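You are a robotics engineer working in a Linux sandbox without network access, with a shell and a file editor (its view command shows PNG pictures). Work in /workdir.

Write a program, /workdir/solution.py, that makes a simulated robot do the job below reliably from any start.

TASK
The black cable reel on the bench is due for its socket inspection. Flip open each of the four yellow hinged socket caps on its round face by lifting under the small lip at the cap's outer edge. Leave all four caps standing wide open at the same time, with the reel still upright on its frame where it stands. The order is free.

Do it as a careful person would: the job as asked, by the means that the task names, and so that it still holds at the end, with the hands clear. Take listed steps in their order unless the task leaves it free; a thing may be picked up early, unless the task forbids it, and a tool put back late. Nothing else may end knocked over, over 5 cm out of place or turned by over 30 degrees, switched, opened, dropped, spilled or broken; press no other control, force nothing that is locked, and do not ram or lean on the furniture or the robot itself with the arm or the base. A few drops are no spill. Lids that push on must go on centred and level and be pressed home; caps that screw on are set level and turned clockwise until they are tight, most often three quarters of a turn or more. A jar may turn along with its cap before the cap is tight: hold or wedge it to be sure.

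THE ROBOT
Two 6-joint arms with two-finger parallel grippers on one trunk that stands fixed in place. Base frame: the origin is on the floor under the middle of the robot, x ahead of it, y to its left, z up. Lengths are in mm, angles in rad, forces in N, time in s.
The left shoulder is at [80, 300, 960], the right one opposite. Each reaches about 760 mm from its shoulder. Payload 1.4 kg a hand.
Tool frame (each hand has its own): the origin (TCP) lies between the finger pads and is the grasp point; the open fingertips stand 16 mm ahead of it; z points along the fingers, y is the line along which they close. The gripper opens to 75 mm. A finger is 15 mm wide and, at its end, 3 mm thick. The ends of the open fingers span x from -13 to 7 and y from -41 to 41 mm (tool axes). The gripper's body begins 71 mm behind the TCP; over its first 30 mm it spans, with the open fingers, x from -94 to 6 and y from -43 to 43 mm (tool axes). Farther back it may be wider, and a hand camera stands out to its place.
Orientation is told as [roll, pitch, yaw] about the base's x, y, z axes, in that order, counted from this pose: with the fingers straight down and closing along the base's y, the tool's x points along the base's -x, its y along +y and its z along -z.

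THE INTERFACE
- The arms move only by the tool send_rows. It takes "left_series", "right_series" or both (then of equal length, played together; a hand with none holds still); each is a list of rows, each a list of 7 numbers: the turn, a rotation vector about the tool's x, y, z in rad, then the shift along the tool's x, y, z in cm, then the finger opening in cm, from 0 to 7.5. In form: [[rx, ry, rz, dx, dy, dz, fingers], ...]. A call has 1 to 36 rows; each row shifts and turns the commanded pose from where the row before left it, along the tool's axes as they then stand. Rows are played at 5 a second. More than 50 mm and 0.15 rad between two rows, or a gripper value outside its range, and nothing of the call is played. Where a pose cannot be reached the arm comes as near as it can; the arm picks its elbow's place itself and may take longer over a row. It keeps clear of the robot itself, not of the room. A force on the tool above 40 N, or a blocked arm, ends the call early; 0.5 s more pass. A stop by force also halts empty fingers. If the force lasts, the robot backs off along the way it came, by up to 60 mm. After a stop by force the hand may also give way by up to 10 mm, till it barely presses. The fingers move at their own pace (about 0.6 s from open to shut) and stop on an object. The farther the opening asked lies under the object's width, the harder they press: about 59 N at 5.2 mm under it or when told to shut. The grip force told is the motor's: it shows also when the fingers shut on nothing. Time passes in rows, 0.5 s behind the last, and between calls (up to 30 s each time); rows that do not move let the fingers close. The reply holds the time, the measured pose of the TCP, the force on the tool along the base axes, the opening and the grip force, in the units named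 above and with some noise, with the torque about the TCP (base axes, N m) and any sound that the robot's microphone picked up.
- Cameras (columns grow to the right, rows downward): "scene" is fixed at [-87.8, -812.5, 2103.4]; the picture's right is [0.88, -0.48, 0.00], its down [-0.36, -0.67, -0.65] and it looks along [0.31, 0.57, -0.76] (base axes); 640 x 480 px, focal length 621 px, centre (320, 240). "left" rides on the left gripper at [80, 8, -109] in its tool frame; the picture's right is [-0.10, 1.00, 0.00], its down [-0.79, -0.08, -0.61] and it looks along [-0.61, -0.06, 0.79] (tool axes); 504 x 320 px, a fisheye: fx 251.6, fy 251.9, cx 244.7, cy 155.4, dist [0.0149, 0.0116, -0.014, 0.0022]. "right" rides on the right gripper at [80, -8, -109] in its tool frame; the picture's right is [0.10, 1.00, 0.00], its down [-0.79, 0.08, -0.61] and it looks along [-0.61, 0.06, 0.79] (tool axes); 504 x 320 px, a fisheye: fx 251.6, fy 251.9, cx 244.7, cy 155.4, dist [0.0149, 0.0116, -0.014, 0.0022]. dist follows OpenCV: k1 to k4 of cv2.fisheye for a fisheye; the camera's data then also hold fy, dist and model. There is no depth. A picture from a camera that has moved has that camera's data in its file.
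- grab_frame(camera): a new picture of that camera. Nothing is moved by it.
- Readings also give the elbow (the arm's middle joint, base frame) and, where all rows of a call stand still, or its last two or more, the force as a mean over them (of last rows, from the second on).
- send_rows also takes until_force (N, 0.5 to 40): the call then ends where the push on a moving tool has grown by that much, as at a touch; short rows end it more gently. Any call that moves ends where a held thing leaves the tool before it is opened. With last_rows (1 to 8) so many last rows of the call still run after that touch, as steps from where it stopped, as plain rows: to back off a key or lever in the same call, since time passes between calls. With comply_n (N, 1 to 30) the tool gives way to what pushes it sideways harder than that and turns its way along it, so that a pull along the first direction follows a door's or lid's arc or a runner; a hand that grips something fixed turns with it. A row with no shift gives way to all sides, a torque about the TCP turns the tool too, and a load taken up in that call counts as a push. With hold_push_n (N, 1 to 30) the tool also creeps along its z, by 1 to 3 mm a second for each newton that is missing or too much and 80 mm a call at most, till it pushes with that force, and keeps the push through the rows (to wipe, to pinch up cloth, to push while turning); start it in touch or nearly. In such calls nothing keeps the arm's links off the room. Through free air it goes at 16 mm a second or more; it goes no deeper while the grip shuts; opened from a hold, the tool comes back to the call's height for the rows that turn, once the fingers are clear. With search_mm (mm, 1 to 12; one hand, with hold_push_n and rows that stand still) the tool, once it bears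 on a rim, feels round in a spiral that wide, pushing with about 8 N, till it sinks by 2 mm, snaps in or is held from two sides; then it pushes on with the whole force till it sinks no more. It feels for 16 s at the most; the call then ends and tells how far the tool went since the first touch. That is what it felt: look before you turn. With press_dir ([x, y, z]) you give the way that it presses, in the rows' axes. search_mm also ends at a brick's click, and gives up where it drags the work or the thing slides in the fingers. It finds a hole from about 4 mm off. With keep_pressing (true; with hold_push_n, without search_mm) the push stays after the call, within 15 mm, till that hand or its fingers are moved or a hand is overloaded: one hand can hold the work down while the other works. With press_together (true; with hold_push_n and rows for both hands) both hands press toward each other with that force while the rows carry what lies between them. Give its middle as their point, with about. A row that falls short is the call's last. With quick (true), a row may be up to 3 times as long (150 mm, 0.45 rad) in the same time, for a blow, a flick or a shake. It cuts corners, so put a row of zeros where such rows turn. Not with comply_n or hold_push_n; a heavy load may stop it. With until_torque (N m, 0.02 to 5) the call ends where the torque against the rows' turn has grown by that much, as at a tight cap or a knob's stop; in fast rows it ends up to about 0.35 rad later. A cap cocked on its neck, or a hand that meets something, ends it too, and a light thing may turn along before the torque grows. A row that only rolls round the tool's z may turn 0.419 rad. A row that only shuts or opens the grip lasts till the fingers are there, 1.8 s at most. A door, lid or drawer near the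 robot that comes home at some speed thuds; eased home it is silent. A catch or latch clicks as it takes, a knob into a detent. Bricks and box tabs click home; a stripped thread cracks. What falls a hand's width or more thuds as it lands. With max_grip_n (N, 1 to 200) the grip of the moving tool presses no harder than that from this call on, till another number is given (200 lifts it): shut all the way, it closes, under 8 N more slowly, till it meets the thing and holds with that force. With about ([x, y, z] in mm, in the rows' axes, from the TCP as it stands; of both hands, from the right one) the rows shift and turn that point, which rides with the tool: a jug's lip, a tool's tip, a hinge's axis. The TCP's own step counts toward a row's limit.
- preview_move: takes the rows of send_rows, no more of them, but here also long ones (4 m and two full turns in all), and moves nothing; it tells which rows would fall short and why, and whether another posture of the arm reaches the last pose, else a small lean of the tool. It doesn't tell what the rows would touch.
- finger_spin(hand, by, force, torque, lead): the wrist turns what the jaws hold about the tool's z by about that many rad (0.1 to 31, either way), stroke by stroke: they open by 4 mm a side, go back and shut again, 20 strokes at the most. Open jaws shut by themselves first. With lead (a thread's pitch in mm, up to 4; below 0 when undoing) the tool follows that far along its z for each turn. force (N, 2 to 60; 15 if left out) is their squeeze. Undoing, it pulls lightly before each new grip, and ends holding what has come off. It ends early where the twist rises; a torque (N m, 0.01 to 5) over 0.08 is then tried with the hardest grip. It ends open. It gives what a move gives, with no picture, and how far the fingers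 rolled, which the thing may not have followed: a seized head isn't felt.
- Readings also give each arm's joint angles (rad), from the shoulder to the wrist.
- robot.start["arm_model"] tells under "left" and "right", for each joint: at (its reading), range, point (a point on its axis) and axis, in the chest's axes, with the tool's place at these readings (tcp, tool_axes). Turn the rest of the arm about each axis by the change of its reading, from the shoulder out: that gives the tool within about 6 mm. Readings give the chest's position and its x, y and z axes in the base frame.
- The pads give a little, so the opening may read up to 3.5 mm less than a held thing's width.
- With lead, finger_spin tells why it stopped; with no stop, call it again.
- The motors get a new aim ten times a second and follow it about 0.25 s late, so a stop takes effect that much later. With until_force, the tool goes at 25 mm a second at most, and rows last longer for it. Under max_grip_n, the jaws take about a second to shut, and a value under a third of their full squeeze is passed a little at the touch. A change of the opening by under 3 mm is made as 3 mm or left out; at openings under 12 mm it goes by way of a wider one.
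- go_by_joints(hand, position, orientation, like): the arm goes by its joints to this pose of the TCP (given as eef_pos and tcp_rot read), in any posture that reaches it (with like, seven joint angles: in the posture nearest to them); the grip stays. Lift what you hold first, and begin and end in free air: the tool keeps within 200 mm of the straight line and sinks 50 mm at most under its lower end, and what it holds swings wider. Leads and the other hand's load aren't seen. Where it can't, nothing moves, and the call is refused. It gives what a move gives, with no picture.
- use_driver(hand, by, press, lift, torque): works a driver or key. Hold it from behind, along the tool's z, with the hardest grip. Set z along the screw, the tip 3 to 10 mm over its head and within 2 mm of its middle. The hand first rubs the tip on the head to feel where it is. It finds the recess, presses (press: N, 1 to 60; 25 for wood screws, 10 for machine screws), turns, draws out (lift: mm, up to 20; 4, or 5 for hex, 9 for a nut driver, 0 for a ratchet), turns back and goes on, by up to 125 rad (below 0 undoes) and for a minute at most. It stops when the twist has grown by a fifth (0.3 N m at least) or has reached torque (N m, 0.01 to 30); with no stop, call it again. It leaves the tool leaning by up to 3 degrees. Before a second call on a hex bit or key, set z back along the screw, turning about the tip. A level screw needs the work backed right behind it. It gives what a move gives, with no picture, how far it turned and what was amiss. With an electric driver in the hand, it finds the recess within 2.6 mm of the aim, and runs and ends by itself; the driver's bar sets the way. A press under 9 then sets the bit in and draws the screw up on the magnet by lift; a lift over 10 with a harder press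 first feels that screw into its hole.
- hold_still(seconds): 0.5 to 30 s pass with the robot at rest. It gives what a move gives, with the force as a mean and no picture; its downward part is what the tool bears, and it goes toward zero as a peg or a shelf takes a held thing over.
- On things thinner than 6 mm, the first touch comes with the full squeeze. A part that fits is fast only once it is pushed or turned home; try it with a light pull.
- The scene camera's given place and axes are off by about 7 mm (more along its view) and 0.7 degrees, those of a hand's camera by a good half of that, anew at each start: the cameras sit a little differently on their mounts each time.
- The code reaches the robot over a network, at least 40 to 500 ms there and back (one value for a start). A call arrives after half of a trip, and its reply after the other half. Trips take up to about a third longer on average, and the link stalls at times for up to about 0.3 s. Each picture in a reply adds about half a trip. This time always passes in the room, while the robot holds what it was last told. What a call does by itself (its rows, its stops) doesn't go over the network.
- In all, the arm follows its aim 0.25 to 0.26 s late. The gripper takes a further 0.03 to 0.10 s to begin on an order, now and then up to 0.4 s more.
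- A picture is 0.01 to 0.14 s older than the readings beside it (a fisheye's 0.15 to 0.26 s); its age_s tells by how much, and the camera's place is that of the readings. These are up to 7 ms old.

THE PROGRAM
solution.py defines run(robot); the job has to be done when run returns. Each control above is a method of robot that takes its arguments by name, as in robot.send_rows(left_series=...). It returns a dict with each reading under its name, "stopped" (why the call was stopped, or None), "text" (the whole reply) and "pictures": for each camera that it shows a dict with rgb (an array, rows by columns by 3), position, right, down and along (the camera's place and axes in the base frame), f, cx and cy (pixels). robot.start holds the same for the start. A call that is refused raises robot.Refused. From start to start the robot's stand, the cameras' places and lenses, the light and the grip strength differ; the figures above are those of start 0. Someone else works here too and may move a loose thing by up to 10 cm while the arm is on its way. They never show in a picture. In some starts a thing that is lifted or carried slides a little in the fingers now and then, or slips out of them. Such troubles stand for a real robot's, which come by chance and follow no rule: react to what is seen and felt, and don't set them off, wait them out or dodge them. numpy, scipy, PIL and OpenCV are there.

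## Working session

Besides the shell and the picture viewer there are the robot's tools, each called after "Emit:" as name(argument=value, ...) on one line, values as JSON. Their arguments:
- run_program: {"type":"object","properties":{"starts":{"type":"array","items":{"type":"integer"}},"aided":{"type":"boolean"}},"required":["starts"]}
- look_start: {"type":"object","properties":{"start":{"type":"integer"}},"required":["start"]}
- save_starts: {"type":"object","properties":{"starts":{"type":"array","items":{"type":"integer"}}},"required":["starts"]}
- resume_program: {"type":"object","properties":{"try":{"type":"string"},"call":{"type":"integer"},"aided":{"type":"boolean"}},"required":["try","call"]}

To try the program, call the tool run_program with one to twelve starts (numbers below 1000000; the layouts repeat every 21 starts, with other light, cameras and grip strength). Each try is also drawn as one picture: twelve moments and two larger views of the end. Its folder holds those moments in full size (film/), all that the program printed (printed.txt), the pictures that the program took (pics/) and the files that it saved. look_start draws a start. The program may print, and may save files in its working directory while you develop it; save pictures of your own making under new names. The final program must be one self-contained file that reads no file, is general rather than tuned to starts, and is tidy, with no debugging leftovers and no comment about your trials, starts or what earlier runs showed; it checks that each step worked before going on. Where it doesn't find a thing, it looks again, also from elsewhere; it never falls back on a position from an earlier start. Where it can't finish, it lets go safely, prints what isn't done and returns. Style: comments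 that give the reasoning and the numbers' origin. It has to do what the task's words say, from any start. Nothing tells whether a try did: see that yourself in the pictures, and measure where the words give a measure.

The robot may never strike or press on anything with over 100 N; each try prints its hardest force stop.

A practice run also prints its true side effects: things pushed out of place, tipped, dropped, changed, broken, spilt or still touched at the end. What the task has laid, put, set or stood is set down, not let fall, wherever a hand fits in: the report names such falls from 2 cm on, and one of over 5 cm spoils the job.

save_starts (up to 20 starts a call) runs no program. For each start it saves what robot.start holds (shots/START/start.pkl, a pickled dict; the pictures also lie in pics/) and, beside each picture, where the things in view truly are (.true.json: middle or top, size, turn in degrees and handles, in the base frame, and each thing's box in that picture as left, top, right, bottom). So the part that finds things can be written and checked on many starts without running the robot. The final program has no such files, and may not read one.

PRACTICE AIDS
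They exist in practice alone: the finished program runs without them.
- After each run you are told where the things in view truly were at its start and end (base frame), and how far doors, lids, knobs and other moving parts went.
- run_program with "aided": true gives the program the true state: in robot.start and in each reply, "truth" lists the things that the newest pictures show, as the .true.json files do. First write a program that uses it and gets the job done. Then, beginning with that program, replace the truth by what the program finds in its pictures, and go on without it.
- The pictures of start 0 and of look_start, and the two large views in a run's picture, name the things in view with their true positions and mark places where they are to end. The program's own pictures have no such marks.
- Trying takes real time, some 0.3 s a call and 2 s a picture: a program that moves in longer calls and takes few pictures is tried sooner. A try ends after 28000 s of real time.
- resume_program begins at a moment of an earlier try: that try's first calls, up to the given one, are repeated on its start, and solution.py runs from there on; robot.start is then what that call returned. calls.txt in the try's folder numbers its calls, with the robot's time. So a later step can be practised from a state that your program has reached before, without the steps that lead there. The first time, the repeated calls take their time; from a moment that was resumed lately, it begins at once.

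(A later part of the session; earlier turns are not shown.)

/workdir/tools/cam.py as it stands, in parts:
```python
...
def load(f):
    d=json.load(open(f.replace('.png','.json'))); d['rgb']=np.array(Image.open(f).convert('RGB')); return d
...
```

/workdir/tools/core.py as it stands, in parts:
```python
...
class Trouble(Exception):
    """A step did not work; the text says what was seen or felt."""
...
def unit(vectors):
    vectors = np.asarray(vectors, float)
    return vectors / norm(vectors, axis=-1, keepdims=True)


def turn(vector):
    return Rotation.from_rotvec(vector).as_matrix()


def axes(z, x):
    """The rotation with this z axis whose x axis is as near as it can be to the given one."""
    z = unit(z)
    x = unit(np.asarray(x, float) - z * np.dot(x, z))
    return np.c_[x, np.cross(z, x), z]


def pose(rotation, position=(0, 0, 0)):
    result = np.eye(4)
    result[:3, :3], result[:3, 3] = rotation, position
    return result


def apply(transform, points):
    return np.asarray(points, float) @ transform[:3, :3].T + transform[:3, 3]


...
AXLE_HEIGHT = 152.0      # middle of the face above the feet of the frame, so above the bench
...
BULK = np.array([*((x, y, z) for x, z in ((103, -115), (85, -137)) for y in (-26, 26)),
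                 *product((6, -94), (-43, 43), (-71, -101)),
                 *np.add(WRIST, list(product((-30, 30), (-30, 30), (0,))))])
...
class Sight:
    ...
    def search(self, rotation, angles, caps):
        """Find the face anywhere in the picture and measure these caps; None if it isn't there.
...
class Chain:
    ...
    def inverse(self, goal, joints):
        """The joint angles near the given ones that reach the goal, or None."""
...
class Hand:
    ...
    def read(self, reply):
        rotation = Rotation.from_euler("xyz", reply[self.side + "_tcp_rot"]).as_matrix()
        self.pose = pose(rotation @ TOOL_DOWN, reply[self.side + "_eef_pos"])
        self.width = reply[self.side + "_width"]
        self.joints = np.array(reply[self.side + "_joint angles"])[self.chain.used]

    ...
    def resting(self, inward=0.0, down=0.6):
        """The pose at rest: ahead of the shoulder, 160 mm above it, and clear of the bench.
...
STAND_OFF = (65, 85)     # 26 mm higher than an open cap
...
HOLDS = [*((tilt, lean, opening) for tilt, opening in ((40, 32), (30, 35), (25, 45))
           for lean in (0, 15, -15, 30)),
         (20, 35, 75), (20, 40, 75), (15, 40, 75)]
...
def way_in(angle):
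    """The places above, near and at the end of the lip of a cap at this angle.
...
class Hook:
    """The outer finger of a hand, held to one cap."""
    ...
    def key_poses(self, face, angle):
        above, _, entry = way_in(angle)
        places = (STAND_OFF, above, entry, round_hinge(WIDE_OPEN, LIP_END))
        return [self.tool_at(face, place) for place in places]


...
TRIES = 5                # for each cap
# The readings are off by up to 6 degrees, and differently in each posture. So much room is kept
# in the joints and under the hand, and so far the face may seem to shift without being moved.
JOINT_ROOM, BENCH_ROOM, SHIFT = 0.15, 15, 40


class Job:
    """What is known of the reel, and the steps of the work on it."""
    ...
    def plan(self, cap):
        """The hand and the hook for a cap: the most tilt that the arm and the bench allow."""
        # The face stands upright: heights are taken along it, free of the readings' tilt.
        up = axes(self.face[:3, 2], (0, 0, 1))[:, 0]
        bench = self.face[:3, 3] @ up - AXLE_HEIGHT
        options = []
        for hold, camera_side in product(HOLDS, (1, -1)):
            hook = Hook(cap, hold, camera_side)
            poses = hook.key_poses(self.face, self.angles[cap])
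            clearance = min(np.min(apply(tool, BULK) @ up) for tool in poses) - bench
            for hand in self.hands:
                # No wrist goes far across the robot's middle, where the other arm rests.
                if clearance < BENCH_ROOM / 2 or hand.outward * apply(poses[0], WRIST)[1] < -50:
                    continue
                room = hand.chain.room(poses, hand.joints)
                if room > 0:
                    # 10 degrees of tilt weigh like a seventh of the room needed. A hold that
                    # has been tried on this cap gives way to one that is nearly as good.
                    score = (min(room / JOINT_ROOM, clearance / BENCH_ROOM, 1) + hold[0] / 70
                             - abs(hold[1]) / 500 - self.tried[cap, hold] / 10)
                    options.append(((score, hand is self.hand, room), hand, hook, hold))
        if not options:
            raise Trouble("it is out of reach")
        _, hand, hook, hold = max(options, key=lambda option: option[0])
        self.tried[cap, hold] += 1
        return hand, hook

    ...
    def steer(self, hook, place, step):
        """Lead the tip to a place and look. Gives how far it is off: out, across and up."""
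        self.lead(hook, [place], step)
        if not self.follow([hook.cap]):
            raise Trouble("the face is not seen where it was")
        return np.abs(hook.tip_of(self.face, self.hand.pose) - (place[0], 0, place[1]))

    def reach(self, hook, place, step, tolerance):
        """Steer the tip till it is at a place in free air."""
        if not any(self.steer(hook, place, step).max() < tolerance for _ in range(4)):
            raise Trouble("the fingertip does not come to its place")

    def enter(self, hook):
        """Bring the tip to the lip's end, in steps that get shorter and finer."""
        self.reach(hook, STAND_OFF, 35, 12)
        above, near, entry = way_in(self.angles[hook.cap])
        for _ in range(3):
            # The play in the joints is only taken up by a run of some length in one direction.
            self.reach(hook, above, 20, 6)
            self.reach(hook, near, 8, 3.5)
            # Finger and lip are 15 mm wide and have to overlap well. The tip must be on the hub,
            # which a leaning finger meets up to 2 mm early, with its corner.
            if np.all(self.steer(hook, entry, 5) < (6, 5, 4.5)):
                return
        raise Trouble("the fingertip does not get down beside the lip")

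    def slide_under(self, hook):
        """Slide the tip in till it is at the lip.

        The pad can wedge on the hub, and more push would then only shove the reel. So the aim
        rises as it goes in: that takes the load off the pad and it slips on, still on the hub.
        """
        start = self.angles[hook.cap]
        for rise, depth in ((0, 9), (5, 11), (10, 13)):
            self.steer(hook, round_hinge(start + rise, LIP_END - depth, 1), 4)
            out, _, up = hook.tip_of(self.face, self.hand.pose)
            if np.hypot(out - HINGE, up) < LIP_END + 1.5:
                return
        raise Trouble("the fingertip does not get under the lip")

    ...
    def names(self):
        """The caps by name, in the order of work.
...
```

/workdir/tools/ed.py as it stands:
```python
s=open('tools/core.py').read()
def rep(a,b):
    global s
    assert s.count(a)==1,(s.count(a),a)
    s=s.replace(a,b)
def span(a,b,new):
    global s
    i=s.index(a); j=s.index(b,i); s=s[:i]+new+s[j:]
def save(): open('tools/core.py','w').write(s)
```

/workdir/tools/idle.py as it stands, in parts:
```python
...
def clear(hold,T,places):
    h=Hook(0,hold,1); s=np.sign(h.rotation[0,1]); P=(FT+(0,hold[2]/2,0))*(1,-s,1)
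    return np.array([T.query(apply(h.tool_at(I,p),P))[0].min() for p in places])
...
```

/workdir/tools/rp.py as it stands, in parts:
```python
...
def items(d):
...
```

```bash
cd /workdir && python3 - <<'EOF'
import glob,re,collections,itertools
c=collections.defaultdict(collections.Counter); holds=collections.Counter()
for f in glob.glob('runs/01[3-7]_*/log.txt'):
    L=open(f).read().split('\n')
    g=[(m.group(1).split() if (m:=re.search(r'goal \[([^\]]*)\]',l)) else None) for l in L]
    for k,grp in itertools.groupby(g):
        if k and tuple(k) in (('86.3','8.5'),('86.3','24.5'),('65.','85.')): c[tuple(k)][len(list(grp))]+=1
    for l in L:
        if '===' in l: w=l.split(); holds[(w[3],w[8],w[10])]+=1
for k,v in c.items(): print(k,sorted(v.items()))
print(sorted(holds.items()))
EOF
python3 - <<'EOF'
import sys; sys.path.insert(0,'tools')
from ed import *
span('''    def reach(self, hook, place, step, tolerance):''','''    def slide_under(self, hook):''','''    def reach(self, hook, place, step, tolerance):
        """Steer the tip to a place in free air. Tells whether it has got there."""
        return any(self.steer(hook, place, step).max() < tolerance for _ in range(3))

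    def enter(self, hook):
        """Bring the tip to the lip's end, in steps that get shorter and finer."""
        if not self.reach(hook, STAND_OFF, 35, 12):
            raise Trouble("the fingertip does not come in front of the cap")
        above, near, entry = way_in(self.angles[hook.cap])
        # After a miss it begins again from above. That frees a pad that has landed on the lip,
        # and the play in the joints is only taken up by a run of some length in one direction.
        for _ in range(4):
            if self.reach(hook, above, 20, 6) and self.reach(hook, near, 8, 3.5):
                # Finger and lip are 15 mm wide and have to overlap well. The tip must be on the
                # hub, which a leaning finger meets up to 2 mm early, with its corner.
                if np.all(self.steer(hook, entry, 5) < (6, 5, 4.5)):
                    return
        raise Trouble("the fingertip does not get down beside the lip")

''')
rep('''        # The face stands upright: heights are taken along it, free of the readings' tilt.
        up = axes(self.face[:3, 2], (0, 0, 1))[:, 0]
        bench = self.face[:3, 3] @ up - AXLE_HEIGHT
        options = []
''','''        # The face stands upright, so heights are taken along it. Which way is up in it is known
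        # only from the readings: the worse of 6 degrees (a slope of 0.1) to either side counts.
        ups = axes(self.face[:3, 2], (0, 0, 1)) @ unit([(1, 0.1, 0), (1, -0.1, 0)]).T
        bench = self.face[:3, 3] @ ups - AXLE_HEIGHT
        options = []
''')
rep('''            clearance = min(np.min(apply(tool, BULK) @ up) for tool in poses) - bench
''','''            clearance = np.min([apply(tool, BULK) @ ups - bench for tool in poses])
''')
rep('''                if clearance < BENCH_ROOM / 2 or hand.outward''','''                if clearance < 0 or hand.outward''')
rep('''# The readings are off by up to 6 degrees, and differently in each posture. So much room is kept
# in the joints and under the hand, and so far the face may seem to shift without being moved.
JOINT_ROOM, BENCH_ROOM, SHIFT = 0.15, 15, 40
''','''# The readings are off by up to 6 degrees, and differently in each posture. So much room is kept
# in the joints, and so far the face may seem to shift without being moved.
JOINT_ROOM, SHIFT = 0.15, 40
BENCH_ROOM = 10          # under the hand, which may come to rest a centimetre below its aim
''')
save()
EOF
cat > tools/plan_test2.py <<'EOF'
import sys,pickle,time; sys.path.insert(0,'tools')
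from core import *
class R: start=pickle.load(open('shots/0/start.pkl','rb'))
_hi=Hook.__init__
def _hi2(self,cap,hold,cs): _hi(self,cap,hold,cs); self.hold=hold
Hook.__init__=_hi2
job=Job(R)
for h in job.hands:
    h.joints=h.chain.inverse(h.resting(),h.joints); h.pose=h.resting()
for x in (561,661):
  T=pose(axes([-1,0,0],[0,-.264,.965]),(x,80,1052))
  for roll in (-12,-8,-4,0,4,8,12):
    job.face=pose(turn([np.radians(roll),0,0])@T[:3,:3],T[:3,3]); out=[]; job.tried.clear(); job.hand=job.hands[0]
    for name,cap in job.names().items():
        out.append('| '+name[0])
        for _ in range(3):
            try:
                h,k=job.plan(cap); P=k.key_poses(T,0)
                out.append(f'{h.side[0]}{k.hold[0]},{k.hold[1]}{"d" if P[0][2,0]<0 else "u"}(c{min(apply(p,BULK)[:,2].min() for p in P)-900:.0f})')
            except Trouble as e: out.append('none')
    print(x,roll,*out)
EOF
python3 tools/plan_test2.py
```

```text
('65.', '85.') [(1, 119), (2, 12)]
('86.3', '24.5') [(1, 118), (2, 13), (3, 1), (4, 1)]
('86.3', '8.5') [(1, 124), (2, 10), (3, 1), (4, 1)]
[(('0', '25', '0'), 9), (('0', '30', '0'), 14), (('0', '30', '15'), 3), (('0', '40', '15'), 6), (('1', '40', '-15'), 2), (('1', '40', '0'), 32), (('1', '40', '15'), 1), (('2', '15', '40'), 1), (('2', '20', '35'), 25), (('2', '20', '40'), 5), (('3', '40', '0'), 1), (('3', '40', '15'), 30), (('3', '40', '30'), 2)]
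561 -12 | b l15,40d(c36) l15,40d(c36) l15,40d(c36) | t l40,15d(c181) l40,-15u(c173) l40,30u(c175) | l l40,0d(c68) l40,15d(c107) l40,-15d(c35) | r r40,0d(c3) r40,15d(c34) r40,30d(c71)
561 -8 | b l15,40d(c36) l15,40d(c36) l15,40d(c36) | t l40,15d(c181) l40,-15u(c173) l40,30u(c175) | l l40,0d(c68) l40,15d(c107) l40,-15d(c35) | r r40,15d(c34) r40,30d(c71) r40,0d(c3)
561 -4 | b l15,40d(c36) l20,40d(c22) l15,40d(c36) | t l40,15d(c181) l40,-15u(c173) l40,30u(c175) | l l40,0d(c68) l40,15d(c107) l40,-15d(c35) | r r40,15d(c34) r40,30d(c71) r40,15d(c34)
561 0 | b l20,35d(c19) l20,40d(c22) l15,40d(c36) | t l40,15d(c181) l40,0d(c176) l40,30u(c175) | l l40,0d(c68) l40,15d(c107) l40,-15d(c35) | r r40,15d(c34) r40,30d(c71) r40,15d(c34)
561 4 | b l20,35d(c19) l20,40d(c22) l15,40d(c36) | t l40,15d(c181) l40,30u(c175) r40,-15d(c163) | l l40,0d(c68) l40,15d(c107) l40,-15d(c35) | r r40,30d(c71) r40,30d(c71) r30,15d(c40)
561 8 | b l20,35d(c19) l20,40d(c22) l15,40d(c36) | t r40,-15d(c163) l40,30u(c175) l40,15d(c181) | l l40,0d(c68) l40,-15d(c35) l40,15d(c107) | r r40,30d(c71) r40,30d(c71) r30,30d(c77)
561 12 | b l20,35d(c19) l20,40d(c22) l15,40d(c36) | t r40,-15d(c163) r40,-15d(c163) l30,0d(c157) | l l40,0d(c68) l40,-15d(c35) l40,15d(c107) | r r40,30d(c71) r40,30d(c71) r30,30d(c77)
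661 -12 | b l15,40d(c36) l15,40d(c36) l15,40d(c36) | t l30,0d(c157) l30,15d(c162) l30,30u(c164) | l l40,0d(c68) l40,-15d(c35) l40,15d(c107) | r r40,0d(c3) r40,15d(c34) r40,0d(c3)
661 -8 | b l20,40d(c22) l15,40d(c36) l20,40d(c22) | t l30,15d(c162) l30,30u(c164) l25,0d(c143) | l l40,0d(c68) l40,-15d(c35) l40,15d(c107) | r r40,15d(c34) r40,0d(c3) r40,15d(c34)
661 -4 | b l20,35d(c19) l20,40d(c22) l15,40d(c36) | t l25,0d(c143) l30,15d(c162) l25,15d(c149) | l l40,0d(c68) l40,-15d(c35) l40,15d(c107) | r r40,15d(c34) r40,30d(c71) r40,15d(c34)
661 0 | b l20,35d(c19) l20,40d(c22) l15,40d(c36) | t l25,0d(c143) l25,15d(c149) l25,-15u(c137) | l l40,0d(c68) l40,-15d(c35) l40,15d(c107) | r r40,15d(c34) r40,30d(c71) r40,15d(c34)
661 4 | b l20,35d(c19) l20,40d(c22) l15,40d(c36) | t l25,0d(c143) l25,15d(c149) l25,-15u(c137) | l l40,0d(c68) l40,-15d(c35) l40,15d(c107) | r r40,30d(c71) r40,30d(c71) r30,15d(c40)
661 8 | b l20,35d(c19) l20,40d(c22) l15,40d(c36) | t l25,0d(c143) l25,15d(c149) l25,0d(c143) | l l40,0d(c68) l40,-15d(c35) l40,15d(c107) | r r40,30d(c71) r40,30d(c71) r30,30d(c77)
661 12 | b l20,35d(c19) l20,40d(c22) l15,40d(c36) | t r25,-15d(c130) l25,0d(c143) l25,15d(c149) | l l40,0d(c68) l40,-15d(c35) l40,15d(c107) | r r40,30d(c71) r40,30d(c71) r30,30d(c77)
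```

```bash
cd /workdir && cat tools/core.py tools/shim.py > solution.py && cat >> solution.py <<'EOF'
_ALL=list(HOLDS); _plan3=Job.plan
def _plan4(self,cap):
    name={c:n for n,c in self.names().items()}[cap]
    HOLDS[:]={'bottom':[(15,40,75)],'right':[(40,30,32)]}.get(name,_ALL)
    return _plan3(self,cap)
Job.plan=_plan4
EOF
```

```text
(no output)
```

Emit:
run_program(starts=[400,401,402,403,404,405], aided=true)

```text
start 400: the program ran to its end; ended at 134 s after 103 calls; force stops 0; side effects: none; picture: runs/019_start400/film.png
truly, at the start (base frame, mm): cable reel first socket flap middle [660.0, 68.0, 1096.0], turned to 0.1 degrees (shut 0.0, open 95.0); cable reel second socket flap middle [660.0, 36.0, 1041.0], turned to -0.0 degrees (shut 0.0, open 95.0); cable reel third socket flap middle [660.0, 91.0, 1009.0], turned to -0.0 degrees (shut 0.0, open 95.0); cable reel fourth socket flap middle [660.0, 123.0, 1064.0], turned to 0.0 degrees (shut 0.0, open 95.0); tall carton long front flap middle [444.0, 304.0, 653.0], turned to 96.0 degrees (shut 0.0, open 190.0); staple gun lever middle [388.0, -629.0, 914.0], turned to -0.0 degrees (shut 0.0, open 22.0); paper roll stand far brake knob middle [246.0, 501.0, 605.0], turned to -0.0 degrees (shut 0.0, open 120.0); staple gun middle [459.0, -649.0, 914.0], turned -90.0 degrees; paper roll stand tear bar middle [20.0, 552.0, 754.0], turned to -0.0 degrees (shut 0.0, open 18.0); moulded foam insert middle [640.0, 535.0, 1006.0], turned -93.0 degrees; tall carton short right flap middle [608.0, 200.0, 618.0], turned to 61.7 degrees (shut 0.0, open 190.0); black-taped carton middle [645.0, 535.0, 980.0], turned -93.0 degrees
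truly, at the end (base frame, mm): cable reel first socket flap middle [637.0, 75.0, 1069.0], turned to 95.0 degrees (shut 0.0, open 95.0); cable reel second socket flap middle [637.0, 63.0, 1048.0], turned to 95.0 degrees (shut 0.0, open 95.0); cable reel third socket flap middle [637.0, 84.0, 1036.0], turned to 94.1 degrees (shut 0.0, open 95.0); cable reel fourth socket flap middle [637.0, 96.0, 1057.0], turned to 95.0 degrees (shut 0.0, open 95.0); staple gun lever middle [388.0, -629.0, 914.0], turned to -0.0 degrees (shut 0.0, open 22.0); moulded foam insert middle [640.0, 535.0, 1006.0], turned -93.0 degrees; black-taped carton middle [645.0, 535.0, 980.0], turned -93.0 degrees; staple gun middle [459.0, -649.0, 914.0], turned -90.0 degrees
truly, parts that move: cable reel first socket flap turns from 0 (shut) to 95 (open) degrees: 0.1 at the start, 0.1 to 95 on the way, 95 at the end; cable reel second socket flap turns from 0 (shut) to 95 (open) degrees: -0 at the start, -0 to 95 on the way, 95 at the end; cable reel third socket flap turns from 0 (shut) to 95 (open) degrees: -0 at the start, -0 to 95 on the way, 94.1 at the end; cable reel fourth socket flap turns from 0 (shut) to 95 (open) degrees: 0 at the start, 0 to 95 on the way, 95 at the end; tall carton long front flap turns from 0 (shut) to 190 (open) degrees: 96 at the start, 96 to 96 on the way, 96 at the end; staple gun lever turns from 0 (shut) to 22 (open) degrees: -0 at the start, -0 to -0 on the way, -0 at the end; paper roll stand far brake knob turns from 0 (shut) to 120 (open) degrees: -0 at the start, -0 to -0 on the way, -0 at the end; paper roll stand tear bar turns from 0 (shut) to 18 (open) degrees: -0 at the start, -0 to -0 on the way, -0 at the end
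All four caps stand wide open.

start 401: the program ran to its end; ended at 165 s after 94 calls; force stops 0; side effects: none; picture: runs/019_start401/film.png
truly, at the start (base frame, mm): cable reel first socket flap middle [610.0, 68.0, 1096.0], turned to 0.1 degrees (shut 0.0, open 95.0); cable reel second socket flap middle [610.0, 36.0, 1041.0], turned to -0.0 degrees (shut 0.0, open 95.0); cable reel third socket flap middle [610.0, 91.0, 1009.0], turned to -0.0 degrees (shut 0.0, open 95.0); cable reel fourth socket flap middle [610.0, 123.0, 1064.0], turned to 0.0 degrees (shut 0.0, open 95.0); tall carton long front flap middle [394.0, 304.0, 653.0], turned to 96.0 degrees (shut 0.0, open 190.0); staple gun middle [409.0, -649.0, 914.0], turned -90.0 degrees; paper roll stand far brake knob middle [196.0, 501.0, 605.0], turned to -0.0 degrees (shut 0.0, open 120.0); moulded foam insert middle [590.0, 535.0, 1006.0], turned -93.0 degrees; black-taped carton middle [595.0, 535.0, 980.0], turned -93.0 degrees; tall carton short right flap middle [558.0, 200.0, 618.0], turned to 61.7 degrees (shut 0.0, open 190.0); paper roll stand tear bar middle [-30.0, 552.0, 754.0], turned to -0.0 degrees (shut 0.0, open 18.0); stretch film dispenser middle [769.0, -287.0, 936.0], turned -52.0 degrees
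truly, at the end (base frame, mm): cable reel first socket flap middle [588.0, 73.0, 1069.0], turned to 95.0 degrees (shut 0.0, open 95.0); cable reel second socket flap middle [588.0, 62.0, 1048.0], turned to 95.0 degrees (shut 0.0, open 95.0); cable reel third socket flap middle [587.0, 83.0, 1036.0], turned to 93.8 degrees (shut 0.0, open 95.0); cable reel fourth socket flap middle [587.0, 94.0, 1057.0], turned to 95.0 degrees (shut 0.0, open 95.0); moulded foam insert middle [590.0, 535.0, 1006.0], turned -93.0 degrees; black-taped carton middle [595.0, 535.0, 980.0], turned -93.0 degrees; staple gun middle [409.0, -649.0, 914.0], turned -90.0 degrees; cable reel drum middle [688.0, 79.0, 1052.0], turned to 1.2 degrees (shut 0.0, open 360.0); black-taped carton long back flap middle [696.0, 530.0, 1079.0], turned to 42.0 degrees (shut 0.0, open 190.0)
truly, parts that move: cable reel first socket flap turns from 0 (shut) to 95 (open) degrees: 0.1 at the start, 0 to 95 on the way, 95 at the end; cable reel second socket flap turns from 0 (shut) to 95 (open) degrees: -0 at the start, -0 to 95 on the way, 95 at the end; cable reel third socket flap turns from 0 (shut) to 95 (open) degrees: -0 at the start, -0 to 95 on the way, 93.8 at the end; cable reel fourth socket flap turns from 0 (shut) to 95 (open) degrees: 0 at the start, 0 to 95 on the way, 95 at the end; tall carton long front flap turns from 0 (shut) to 190 (open) degrees: 96 at the start, 96 to 96 on the way, 96 at the end; paper roll stand far brake knob turns from 0 (shut) to 120 (open) degrees: -0 at the start, -0 to -0 on the way, -0 at the end; tall carton short right flap turns from 0 (shut) to 190 (open) degrees: 61.7 at the start, 61.7 to 61.7 on the way, 61.7 at the end; paper roll stand tear bar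 turns from 0 (shut) to 18 (open) degrees: -0 at the start, -0 to -0 on the way, -0 at the end
All four caps stand wide open.

start 402: the program ran to its end; ended at 124 s after 92 calls; force stops 0; side effects: none; picture: runs/019_start402/film.png
truly, at the start (base frame, mm): cable reel first socket flap middle [560.0, 68.0, 1096.0], turned to 0.1 degrees (shut 0.0, open 95.0); cable reel second socket flap middle [560.0, 36.0, 1041.0], turned to -0.0 degrees (shut 0.0, open 95.0); cable reel third socket flap middle [560.0, 91.0, 1009.0], turned to -0.0 degrees (shut 0.0, open 95.0); cable reel fourth socket flap middle [560.0, 123.0, 1064.0], turned to 0.0 degrees (shut 0.0, open 95.0); staple gun lever middle [288.0, -629.0, 914.0], turned to -0.0 degrees (shut 0.0, open 22.0); staple gun middle [359.0, -649.0, 914.0], turned -90.0 degrees; moulded foam insert middle [540.0, 535.0, 1006.0], turned -93.0 degrees; black-taped carton middle [545.0, 535.0, 980.0], turned -93.0 degrees; staple gun magazine slider middle [403.0, -753.0, 914.0], slid to 0.0 (shut 0.0, open 90.0); tall carton long front flap middle [344.0, 304.0, 653.0], turned to 96.0 degrees (shut 0.0, open 190.0); cable reel drum middle [637.0, 80.0, 1052.0], turned to 0.2 degrees (shut 0.0, open 360.0); black-taped carton long back flap middle [646.0, 530.0, 1079.0], turned to 42.0 degrees (shut 0.0, open 190.0); cable reel middle [643.0, 80.0, 1058.0], turned -90.0 degrees
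truly, at the end (base frame, mm): cable reel first socket flap middle [537.0, 75.0, 1069.0], turned to 95.0 degrees (shut 0.0, open 95.0); cable reel second socket flap middle [537.0, 63.0, 1048.0], turned to 95.0 degrees (shut 0.0, open 95.0); cable reel third socket flap middle [537.0, 84.0, 1036.0], turned to 94.1 degrees (shut 0.0, open 95.0); cable reel fourth socket flap middle [537.0, 96.0, 1057.0], turned to 95.0 degrees (shut 0.0, open 95.0); cable reel drum middle [638.0, 79.0, 1052.0], turned to 0.6 degrees (shut 0.0, open 360.0); black-taped carton middle [545.0, 535.0, 980.0], turned -93.0 degrees; black-taped carton long back flap middle [646.0, 530.0, 1079.0], turned to 42.0 degrees (shut 0.0, open 190.0); staple gun lever middle [288.0, -629.0, 914.0], turned to -0.0 degrees (shut 0.0, open 22.0); cable reel middle [644.0, 79.0, 1058.0], turned -90.0 degrees; staple gun middle [359.0, -649.0, 914.0], turned -90.0 degrees; stretch film dispenser middle [719.0, -287.0, 936.0], turned -52.0 degrees
truly, parts that move: cable reel first socket flap turns from 0 (shut) to 95 (open) degrees: 0.1 at the start, 0.1 to 95 on the way, 95 at the end; cable reel second socket flap turns from 0 (shut) to 95 (open) degrees: -0 at the start, -0 to 95 on the way, 95 at the end; cable reel third socket flap turns from 0 (shut) to 95 (open) degrees: -0 at the start, -0 to 95 on the way, 94.1 at the end; cable reel fourth socket flap turns from 0 (shut) to 95 (open) degrees: 0 at the start, 0 to 95 on the way, 95 at the end; staple gun lever turns from 0 (shut) to 22 (open) degrees: -0 at the start, -0 to -0 on the way, -0 at the end; staple gun magazine slider slides from 0 (shut) to 90 (open) mm: 0 at the start, 0 to 0 on the way, 0 at the end; tall carton long front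 flap turns from 0 (shut) to 190 (open) degrees: 96 at the start, 96 to 96 on the way, 96 at the end; cable reel drum turns from 0 (shut) to 360 (open) degrees: 0.2 at the start, 0.1 to 0.7 on the way, 0.6 at the end
All four caps stand wide open.

start 403: the program ran to its end; ended at 149 s after 102 calls; force stops 0; side effects: none; picture: runs/019_start403/film.png
truly, at the start (base frame, mm): cable reel first socket flap middle [660.0, 68.0, 1096.0], turned to 0.1 degrees (shut 0.0, open 95.0); cable reel second socket flap middle [660.0, 36.0, 1041.0], turned to -0.0 degrees (shut 0.0, open 95.0); cable reel third socket flap middle [660.0, 91.0, 1009.0], turned to -0.0 degrees (shut 0.0, open 95.0); cable reel fourth socket flap middle [660.0, 123.0, 1064.0], turned to 0.0 degrees (shut 0.0, open 95.0); tall carton long front flap middle [444.0, 304.0, 653.0], turned to 96.0 degrees (shut 0.0, open 190.0); staple gun lever middle [388.0, -629.0, 914.0], turned to -0.0 degrees (shut 0.0, open 22.0); paper roll stand far brake knob middle [246.0, 501.0, 605.0], turned to -0.0 degrees (shut 0.0, open 120.0); staple gun middle [459.0, -649.0, 914.0], turned -90.0 degrees; paper roll stand tear bar middle [20.0, 552.0, 754.0], turned to -0.0 degrees (shut 0.0, open 18.0); moulded foam insert middle [640.0, 535.0, 1006.0], turned -93.0 degrees; tall carton short right flap middle [608.0, 200.0, 618.0], turned to 61.7 degrees (shut 0.0, open 190.0); black-taped carton middle [645.0, 535.0, 980.0], turned -93.0 degrees
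truly, at the end (base frame, mm): cable reel first socket flap middle [637.0, 75.0, 1069.0], turned to 95.0 degrees (shut 0.0, open 95.0); cable reel second socket flap middle [637.0, 63.0, 1048.0], turned to 95.0 degrees (shut 0.0, open 95.0); cable reel third socket flap middle [637.0, 84.0, 1036.0], turned to 94.0 degrees (shut 0.0, open 95.0); cable reel fourth socket flap middle [637.0, 96.0, 1057.0], turned to 95.0 degrees (shut 0.0, open 95.0); staple gun lever middle [388.0, -629.0, 914.0], turned to -0.0 degrees (shut 0.0, open 22.0); staple gun middle [459.0, -649.0, 914.0], turned -90.0 degrees; moulded foam insert middle [640.0, 535.0, 1006.0], turned -93.0 degrees; black-taped carton middle [645.0, 535.0, 980.0], turned -93.0 degrees
truly, parts that move: cable reel first socket flap turns from 0 (shut) to 95 (open) degrees: 0.1 at the start, 0.1 to 95 on the way, 95 at the end; cable reel second socket flap turns from 0 (shut) to 95 (open) degrees: -0 at the start, -0 to 95 on the way, 95 at the end; cable reel third socket flap turns from 0 (shut) to 95 (open) degrees: -0 at the start, -0 to 95 on the way, 94 at the end; cable reel fourth socket flap turns from 0 (shut) to 95 (open) degrees: 0 at the start, 0 to 95 on the way, 95 at the end; tall carton long front flap turns from 0 (shut) to 190 (open) degrees: 96 at the start, 96 to 96 on the way, 96 at the end; staple gun lever turns from 0 (shut) to 22 (open) degrees: -0 at the start, -0 to -0 on the way, -0 at the end; paper roll stand far brake knob turns from 0 (shut) to 120 (open) degrees: -0 at the start, -0 to -0 on the way, -0 at the end; paper roll stand tear bar turns from 0 (shut) to 18 (open) degrees: -0 at the start, -0 to -0 on the way, -0 at the end
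All four caps stand wide open.

start 404: the program ran to its end; ended at 170 s after 92 calls; force stops 0; side effects: none; picture: runs/019_start404/film.png
truly, at the start (base frame, mm): cable reel first socket flap middle [610.0, 68.0, 1096.0], turned to 0.1 degrees (shut 0.0, open 95.0); cable reel second socket flap middle [610.0, 36.0, 1041.0], turned to -0.0 degrees (shut 0.0, open 95.0); cable reel third socket flap middle [610.0, 91.0, 1009.0], turned to -0.0 degrees (shut 0.0, open 95.0); cable reel fourth socket flap middle [610.0, 123.0, 1064.0], turned to 0.0 degrees (shut 0.0, open 95.0); tall carton long front flap middle [394.0, 304.0, 653.0], turned to 96.0 degrees (shut 0.0, open 190.0); staple gun middle [409.0, -649.0, 914.0], turned -90.0 degrees; paper roll stand far brake knob middle [196.0, 501.0, 605.0], turned to -0.0 degrees (shut 0.0, open 120.0); moulded foam insert middle [590.0, 535.0, 1006.0], turned -93.0 degrees; black-taped carton middle [595.0, 535.0, 980.0], turned -93.0 degrees; tall carton short right flap middle [558.0, 200.0, 618.0], turned to 61.7 degrees (shut 0.0, open 190.0); paper roll stand tear bar middle [-30.0, 552.0, 754.0], turned to -0.0 degrees (shut 0.0, open 18.0); stretch film dispenser middle [769.0, -287.0, 936.0], turned -52.0 degrees
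truly, at the end (base frame, mm): cable reel first socket flap middle [587.0, 75.0, 1069.0], turned to 95.0 degrees (shut 0.0, open 95.0); cable reel second socket flap middle [587.0, 63.0, 1048.0], turned to 95.0 degrees (shut 0.0, open 95.0); cable reel third socket flap middle [587.0, 84.0, 1036.0], turned to 93.7 degrees (shut 0.0, open 95.0); cable reel fourth socket flap middle [587.0, 96.0, 1057.0], turned to 95.0 degrees (shut 0.0, open 95.0); moulded foam insert middle [590.0, 535.0, 1006.0], turned -93.0 degrees; black-taped carton middle [595.0, 535.0, 980.0], turned -93.0 degrees; cable reel drum middle [688.0, 79.0, 1052.0], turned to 0.6 degrees (shut 0.0, open 360.0); staple gun middle [409.0, -649.0, 914.0], turned -90.0 degrees; black-taped carton long back flap middle [696.0, 530.0, 1079.0], turned to 42.0 degrees (shut 0.0, open 190.0); cable reel middle [694.0, 79.0, 1058.0], turned -90.0 degrees; stretch film dispenser middle [769.0, -287.0, 936.0], turned -52.0 degrees
truly, parts that move: cable reel first socket flap turns from 0 (shut) to 95 (open) degrees: 0.1 at the start, 0 to 95 on the way, 95 at the end; cable reel second socket flap turns from 0 (shut) to 95 (open) degrees: -0 at the start, -0 to 95 on the way, 95 at the end; cable reel third socket flap turns from 0 (shut) to 95 (open) degrees: -0 at the start, -0 to 95 on the way, 93.7 at the end; cable reel fourth socket flap turns from 0 (shut) to 95 (open) degrees: 0 at the start, 0 to 95 on the way, 95 at the end; tall carton long front flap turns from 0 (shut) to 190 (open) degrees: 96 at the start, 96 to 96 on the way, 96 at the end; paper roll stand far brake knob turns from 0 (shut) to 120 (open) degrees: -0 at the start, -0 to -0 on the way, -0 at the end; tall carton short right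 flap turns from 0 (shut) to 190 (open) degrees: 61.7 at the start, 61.7 to 61.7 on the way, 61.7 at the end; paper roll stand tear bar turns from 0 (shut) to 18 (open) degrees: -0 at the start, -0 to -0 on the way, -0 at the end
All four caps stand wide open.

start 405: the program ran to its end; ended at 162 s after 94 calls; force stops 0; side effects: none; picture: runs/019_start405/film.png
truly, at the start (base frame, mm): cable reel first socket flap middle [560.0, 68.0, 1096.0], turned to 0.1 degrees (shut 0.0, open 95.0); cable reel second socket flap middle [560.0, 36.0, 1041.0], turned to -0.0 degrees (shut 0.0, open 95.0); cable reel third socket flap middle [560.0, 91.0, 1009.0], turned to -0.0 degrees (shut 0.0, open 95.0); cable reel fourth socket flap middle [560.0, 123.0, 1064.0], turned to 0.0 degrees (shut 0.0, open 95.0); staple gun lever middle [288.0, -629.0, 914.0], turned to -0.0 degrees (shut 0.0, open 22.0); staple gun middle [359.0, -649.0, 914.0], turned -90.0 degrees; moulded foam insert middle [540.0, 535.0, 1006.0], turned -93.0 degrees; black-taped carton middle [545.0, 535.0, 980.0], turned -93.0 degrees; staple gun magazine slider middle [403.0, -753.0, 914.0], slid to 0.0 (shut 0.0, open 90.0); tall carton long front flap middle [344.0, 304.0, 653.0], turned to 96.0 degrees (shut 0.0, open 190.0); cable reel drum middle [637.0, 80.0, 1052.0], turned to 0.2 degrees (shut 0.0, open 360.0); black-taped carton long back flap middle [646.0, 530.0, 1079.0], turned to 42.0 degrees (shut 0.0, open 190.0); cable reel middle [643.0, 80.0, 1058.0], turned -90.0 degrees
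truly, at the end (base frame, mm): cable reel first socket flap middle [538.0, 74.0, 1069.0], turned to 95.0 degrees (shut 0.0, open 95.0); cable reel second socket flap middle [538.0, 62.0, 1048.0], turned to 95.0 degrees (shut 0.0, open 95.0); cable reel third socket flap middle [537.0, 83.0, 1036.0], turned to 93.8 degrees (shut 0.0, open 95.0); cable reel fourth socket flap middle [538.0, 95.0, 1057.0], turned to 95.0 degrees (shut 0.0, open 95.0); moulded foam insert middle [540.0, 535.0, 1006.0], turned -93.0 degrees; black-taped carton middle [545.0, 535.0, 980.0], turned -93.0 degrees; cable reel drum middle [639.0, 79.0, 1052.0], turned to 0.9 degrees (shut 0.0, open 360.0); black-taped carton long back flap middle [646.0, 530.0, 1079.0], turned to 42.0 degrees (shut 0.0, open 190.0); cable reel middle [644.0, 79.0, 1058.0], turned -90.0 degrees; stretch film dispenser middle [719.0, -287.0, 936.0], turned -52.0 degrees; staple gun middle [359.0, -649.0, 914.0], turned -90.0 degrees
truly, parts that move: cable reel first socket flap turns from 0 (shut) to 95 (open) degrees: 0.1 at the start, 0.1 to 95 on the way, 95 at the end; cable reel second socket flap turns from 0 (shut) to 95 (open) degrees: -0 at the start, -0 to 95 on the way, 95 at the end; cable reel third socket flap turns from 0 (shut) to 95 (open) degrees: -0 at the start, -0 to 95 on the way, 93.8 at the end; cable reel fourth socket flap turns from 0 (shut) to 95 (open) degrees: 0 at the start, 0 to 95 on the way, 95 at the end; staple gun lever turns from 0 (shut) to 22 (open) degrees: -0 at the start, -0 to -0 on the way, -0 at the end; staple gun magazine slider slides from 0 (shut) to 90 (open) mm: 0 at the start, 0 to 0 on the way, 0 at the end; tall carton long front flap turns from 0 (shut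) to 190 (open) degrees: 96 at the start, 96 to 96 on the way, 96 at the end; cable reel drum turns from 0 (shut) to 360 (open) degrees: 0.2 at the start, 0.1 to 1.2 on the way, 0.9 at the end
All four caps stand wide open.
```

```bash
cd /workdir && cp tools/core.py solution.py && awk 'length>100{print FNR": "length}' solution.py; python3 -c "import solution"; md5sum solution.py; diff tools/core_015.py solution.py
```

```text
a17facce4f28a41cdac521ac0466a8fd  solution.py
317,319c317,319
<             trials = np.tile(angles, (20, 1))
<             trials[:, cap] = np.linspace(0, WIDE_OPEN, 20)
<             best = min(trials, key=lambda trial: self.mismatch(face, trial))
---
>             guesses = np.tile(angles, (20, 1))
>             guesses[:, cap] = np.linspace(0, WIDE_OPEN, 20)
>             best = min(guesses, key=lambda guess: self.mismatch(face, guess))
647,648c647,649
< # in the joints and under the hand, and so far the face may seem to shift without being moved.
< JOINT_ROOM, BENCH_ROOM, SHIFT = 0.15, 15, 40
---
> # in the joints, and so far the face may seem to shift without being moved.
> JOINT_ROOM, SHIFT = 0.15, 40
> BENCH_ROOM = 10          # under the hand, which may come to rest a centimetre below its aim
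725c726,729
<         bench = self.face[2, 3] - AXLE_HEIGHT
---
>         # The face stands upright, so heights are taken along it. Which way is up in it is known
>         # only from the readings: the worse of 6 degrees (a slope of 0.1) to either side counts.
>         ups = axes(self.face[:3, 2], (0, 0, 1)) @ unit([(1, 0.1, 0), (1, -0.1, 0)]).T
>         bench = self.face[:3, 3] @ ups - AXLE_HEIGHT
730c734
<             clearance = min(apply(tool, BULK)[:, 2].min() for tool in poses) - bench
---
>             clearance = np.min([apply(tool, BULK) @ ups - bench for tool in poses])
733c737
<                 if clearance < BENCH_ROOM / 2 or hand.outward * apply(poses[0], WRIST)[1] < -50:
---
>                 if clearance < 0 or hand.outward * apply(poses[0], WRIST)[1] < -50:
760,762c764,765
<         """Steer the tip till it is at a place in free air."""
<         if not any(self.steer(hook, place, step).max() < tolerance for _ in range(4)):
<             raise Trouble("the fingertip does not come to its place")
---
>         """Steer the tip to a place in free air. Tells whether it has got there."""
>         return any(self.steer(hook, place, step).max() < tolerance for _ in range(3))
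766c769,770
<         self.reach(hook, STAND_OFF, 35, 12)
---
>         if not self.reach(hook, STAND_OFF, 35, 12):
>             raise Trouble("the fingertip does not come in front of the cap")
768,775c772,779
<         for _ in range(3):
<             # The play in the joints is only taken up by a run of some length in one direction.
<             self.reach(hook, above, 20, 6)
<             self.reach(hook, near, 8, 3.5)
<             # Finger and lip are 15 mm wide and have to overlap well. The tip must be on the hub,
<             # which a leaning finger meets up to 2 mm early, with its corner.
<             if np.all(self.steer(hook, entry, 5) < (6, 5, 4.5)):
<                 return
---
>         # After a miss it begins again from above. That frees a pad that has landed on the lip,
>         # and the play in the joints is only taken up by a run of some length in one direction.
>         for _ in range(4):
>             if self.reach(hook, above, 20, 6) and self.reach(hook, near, 8, 3.5):
>                 # Finger and lip are 15 mm wide and have to overlap well. The tip must be on the
>                 # hub, which a leaning finger meets up to 2 mm early, with its corner.
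>                 if np.all(self.steer(hook, entry, 5) < (6, 5, 4.5)):
>                     return
```

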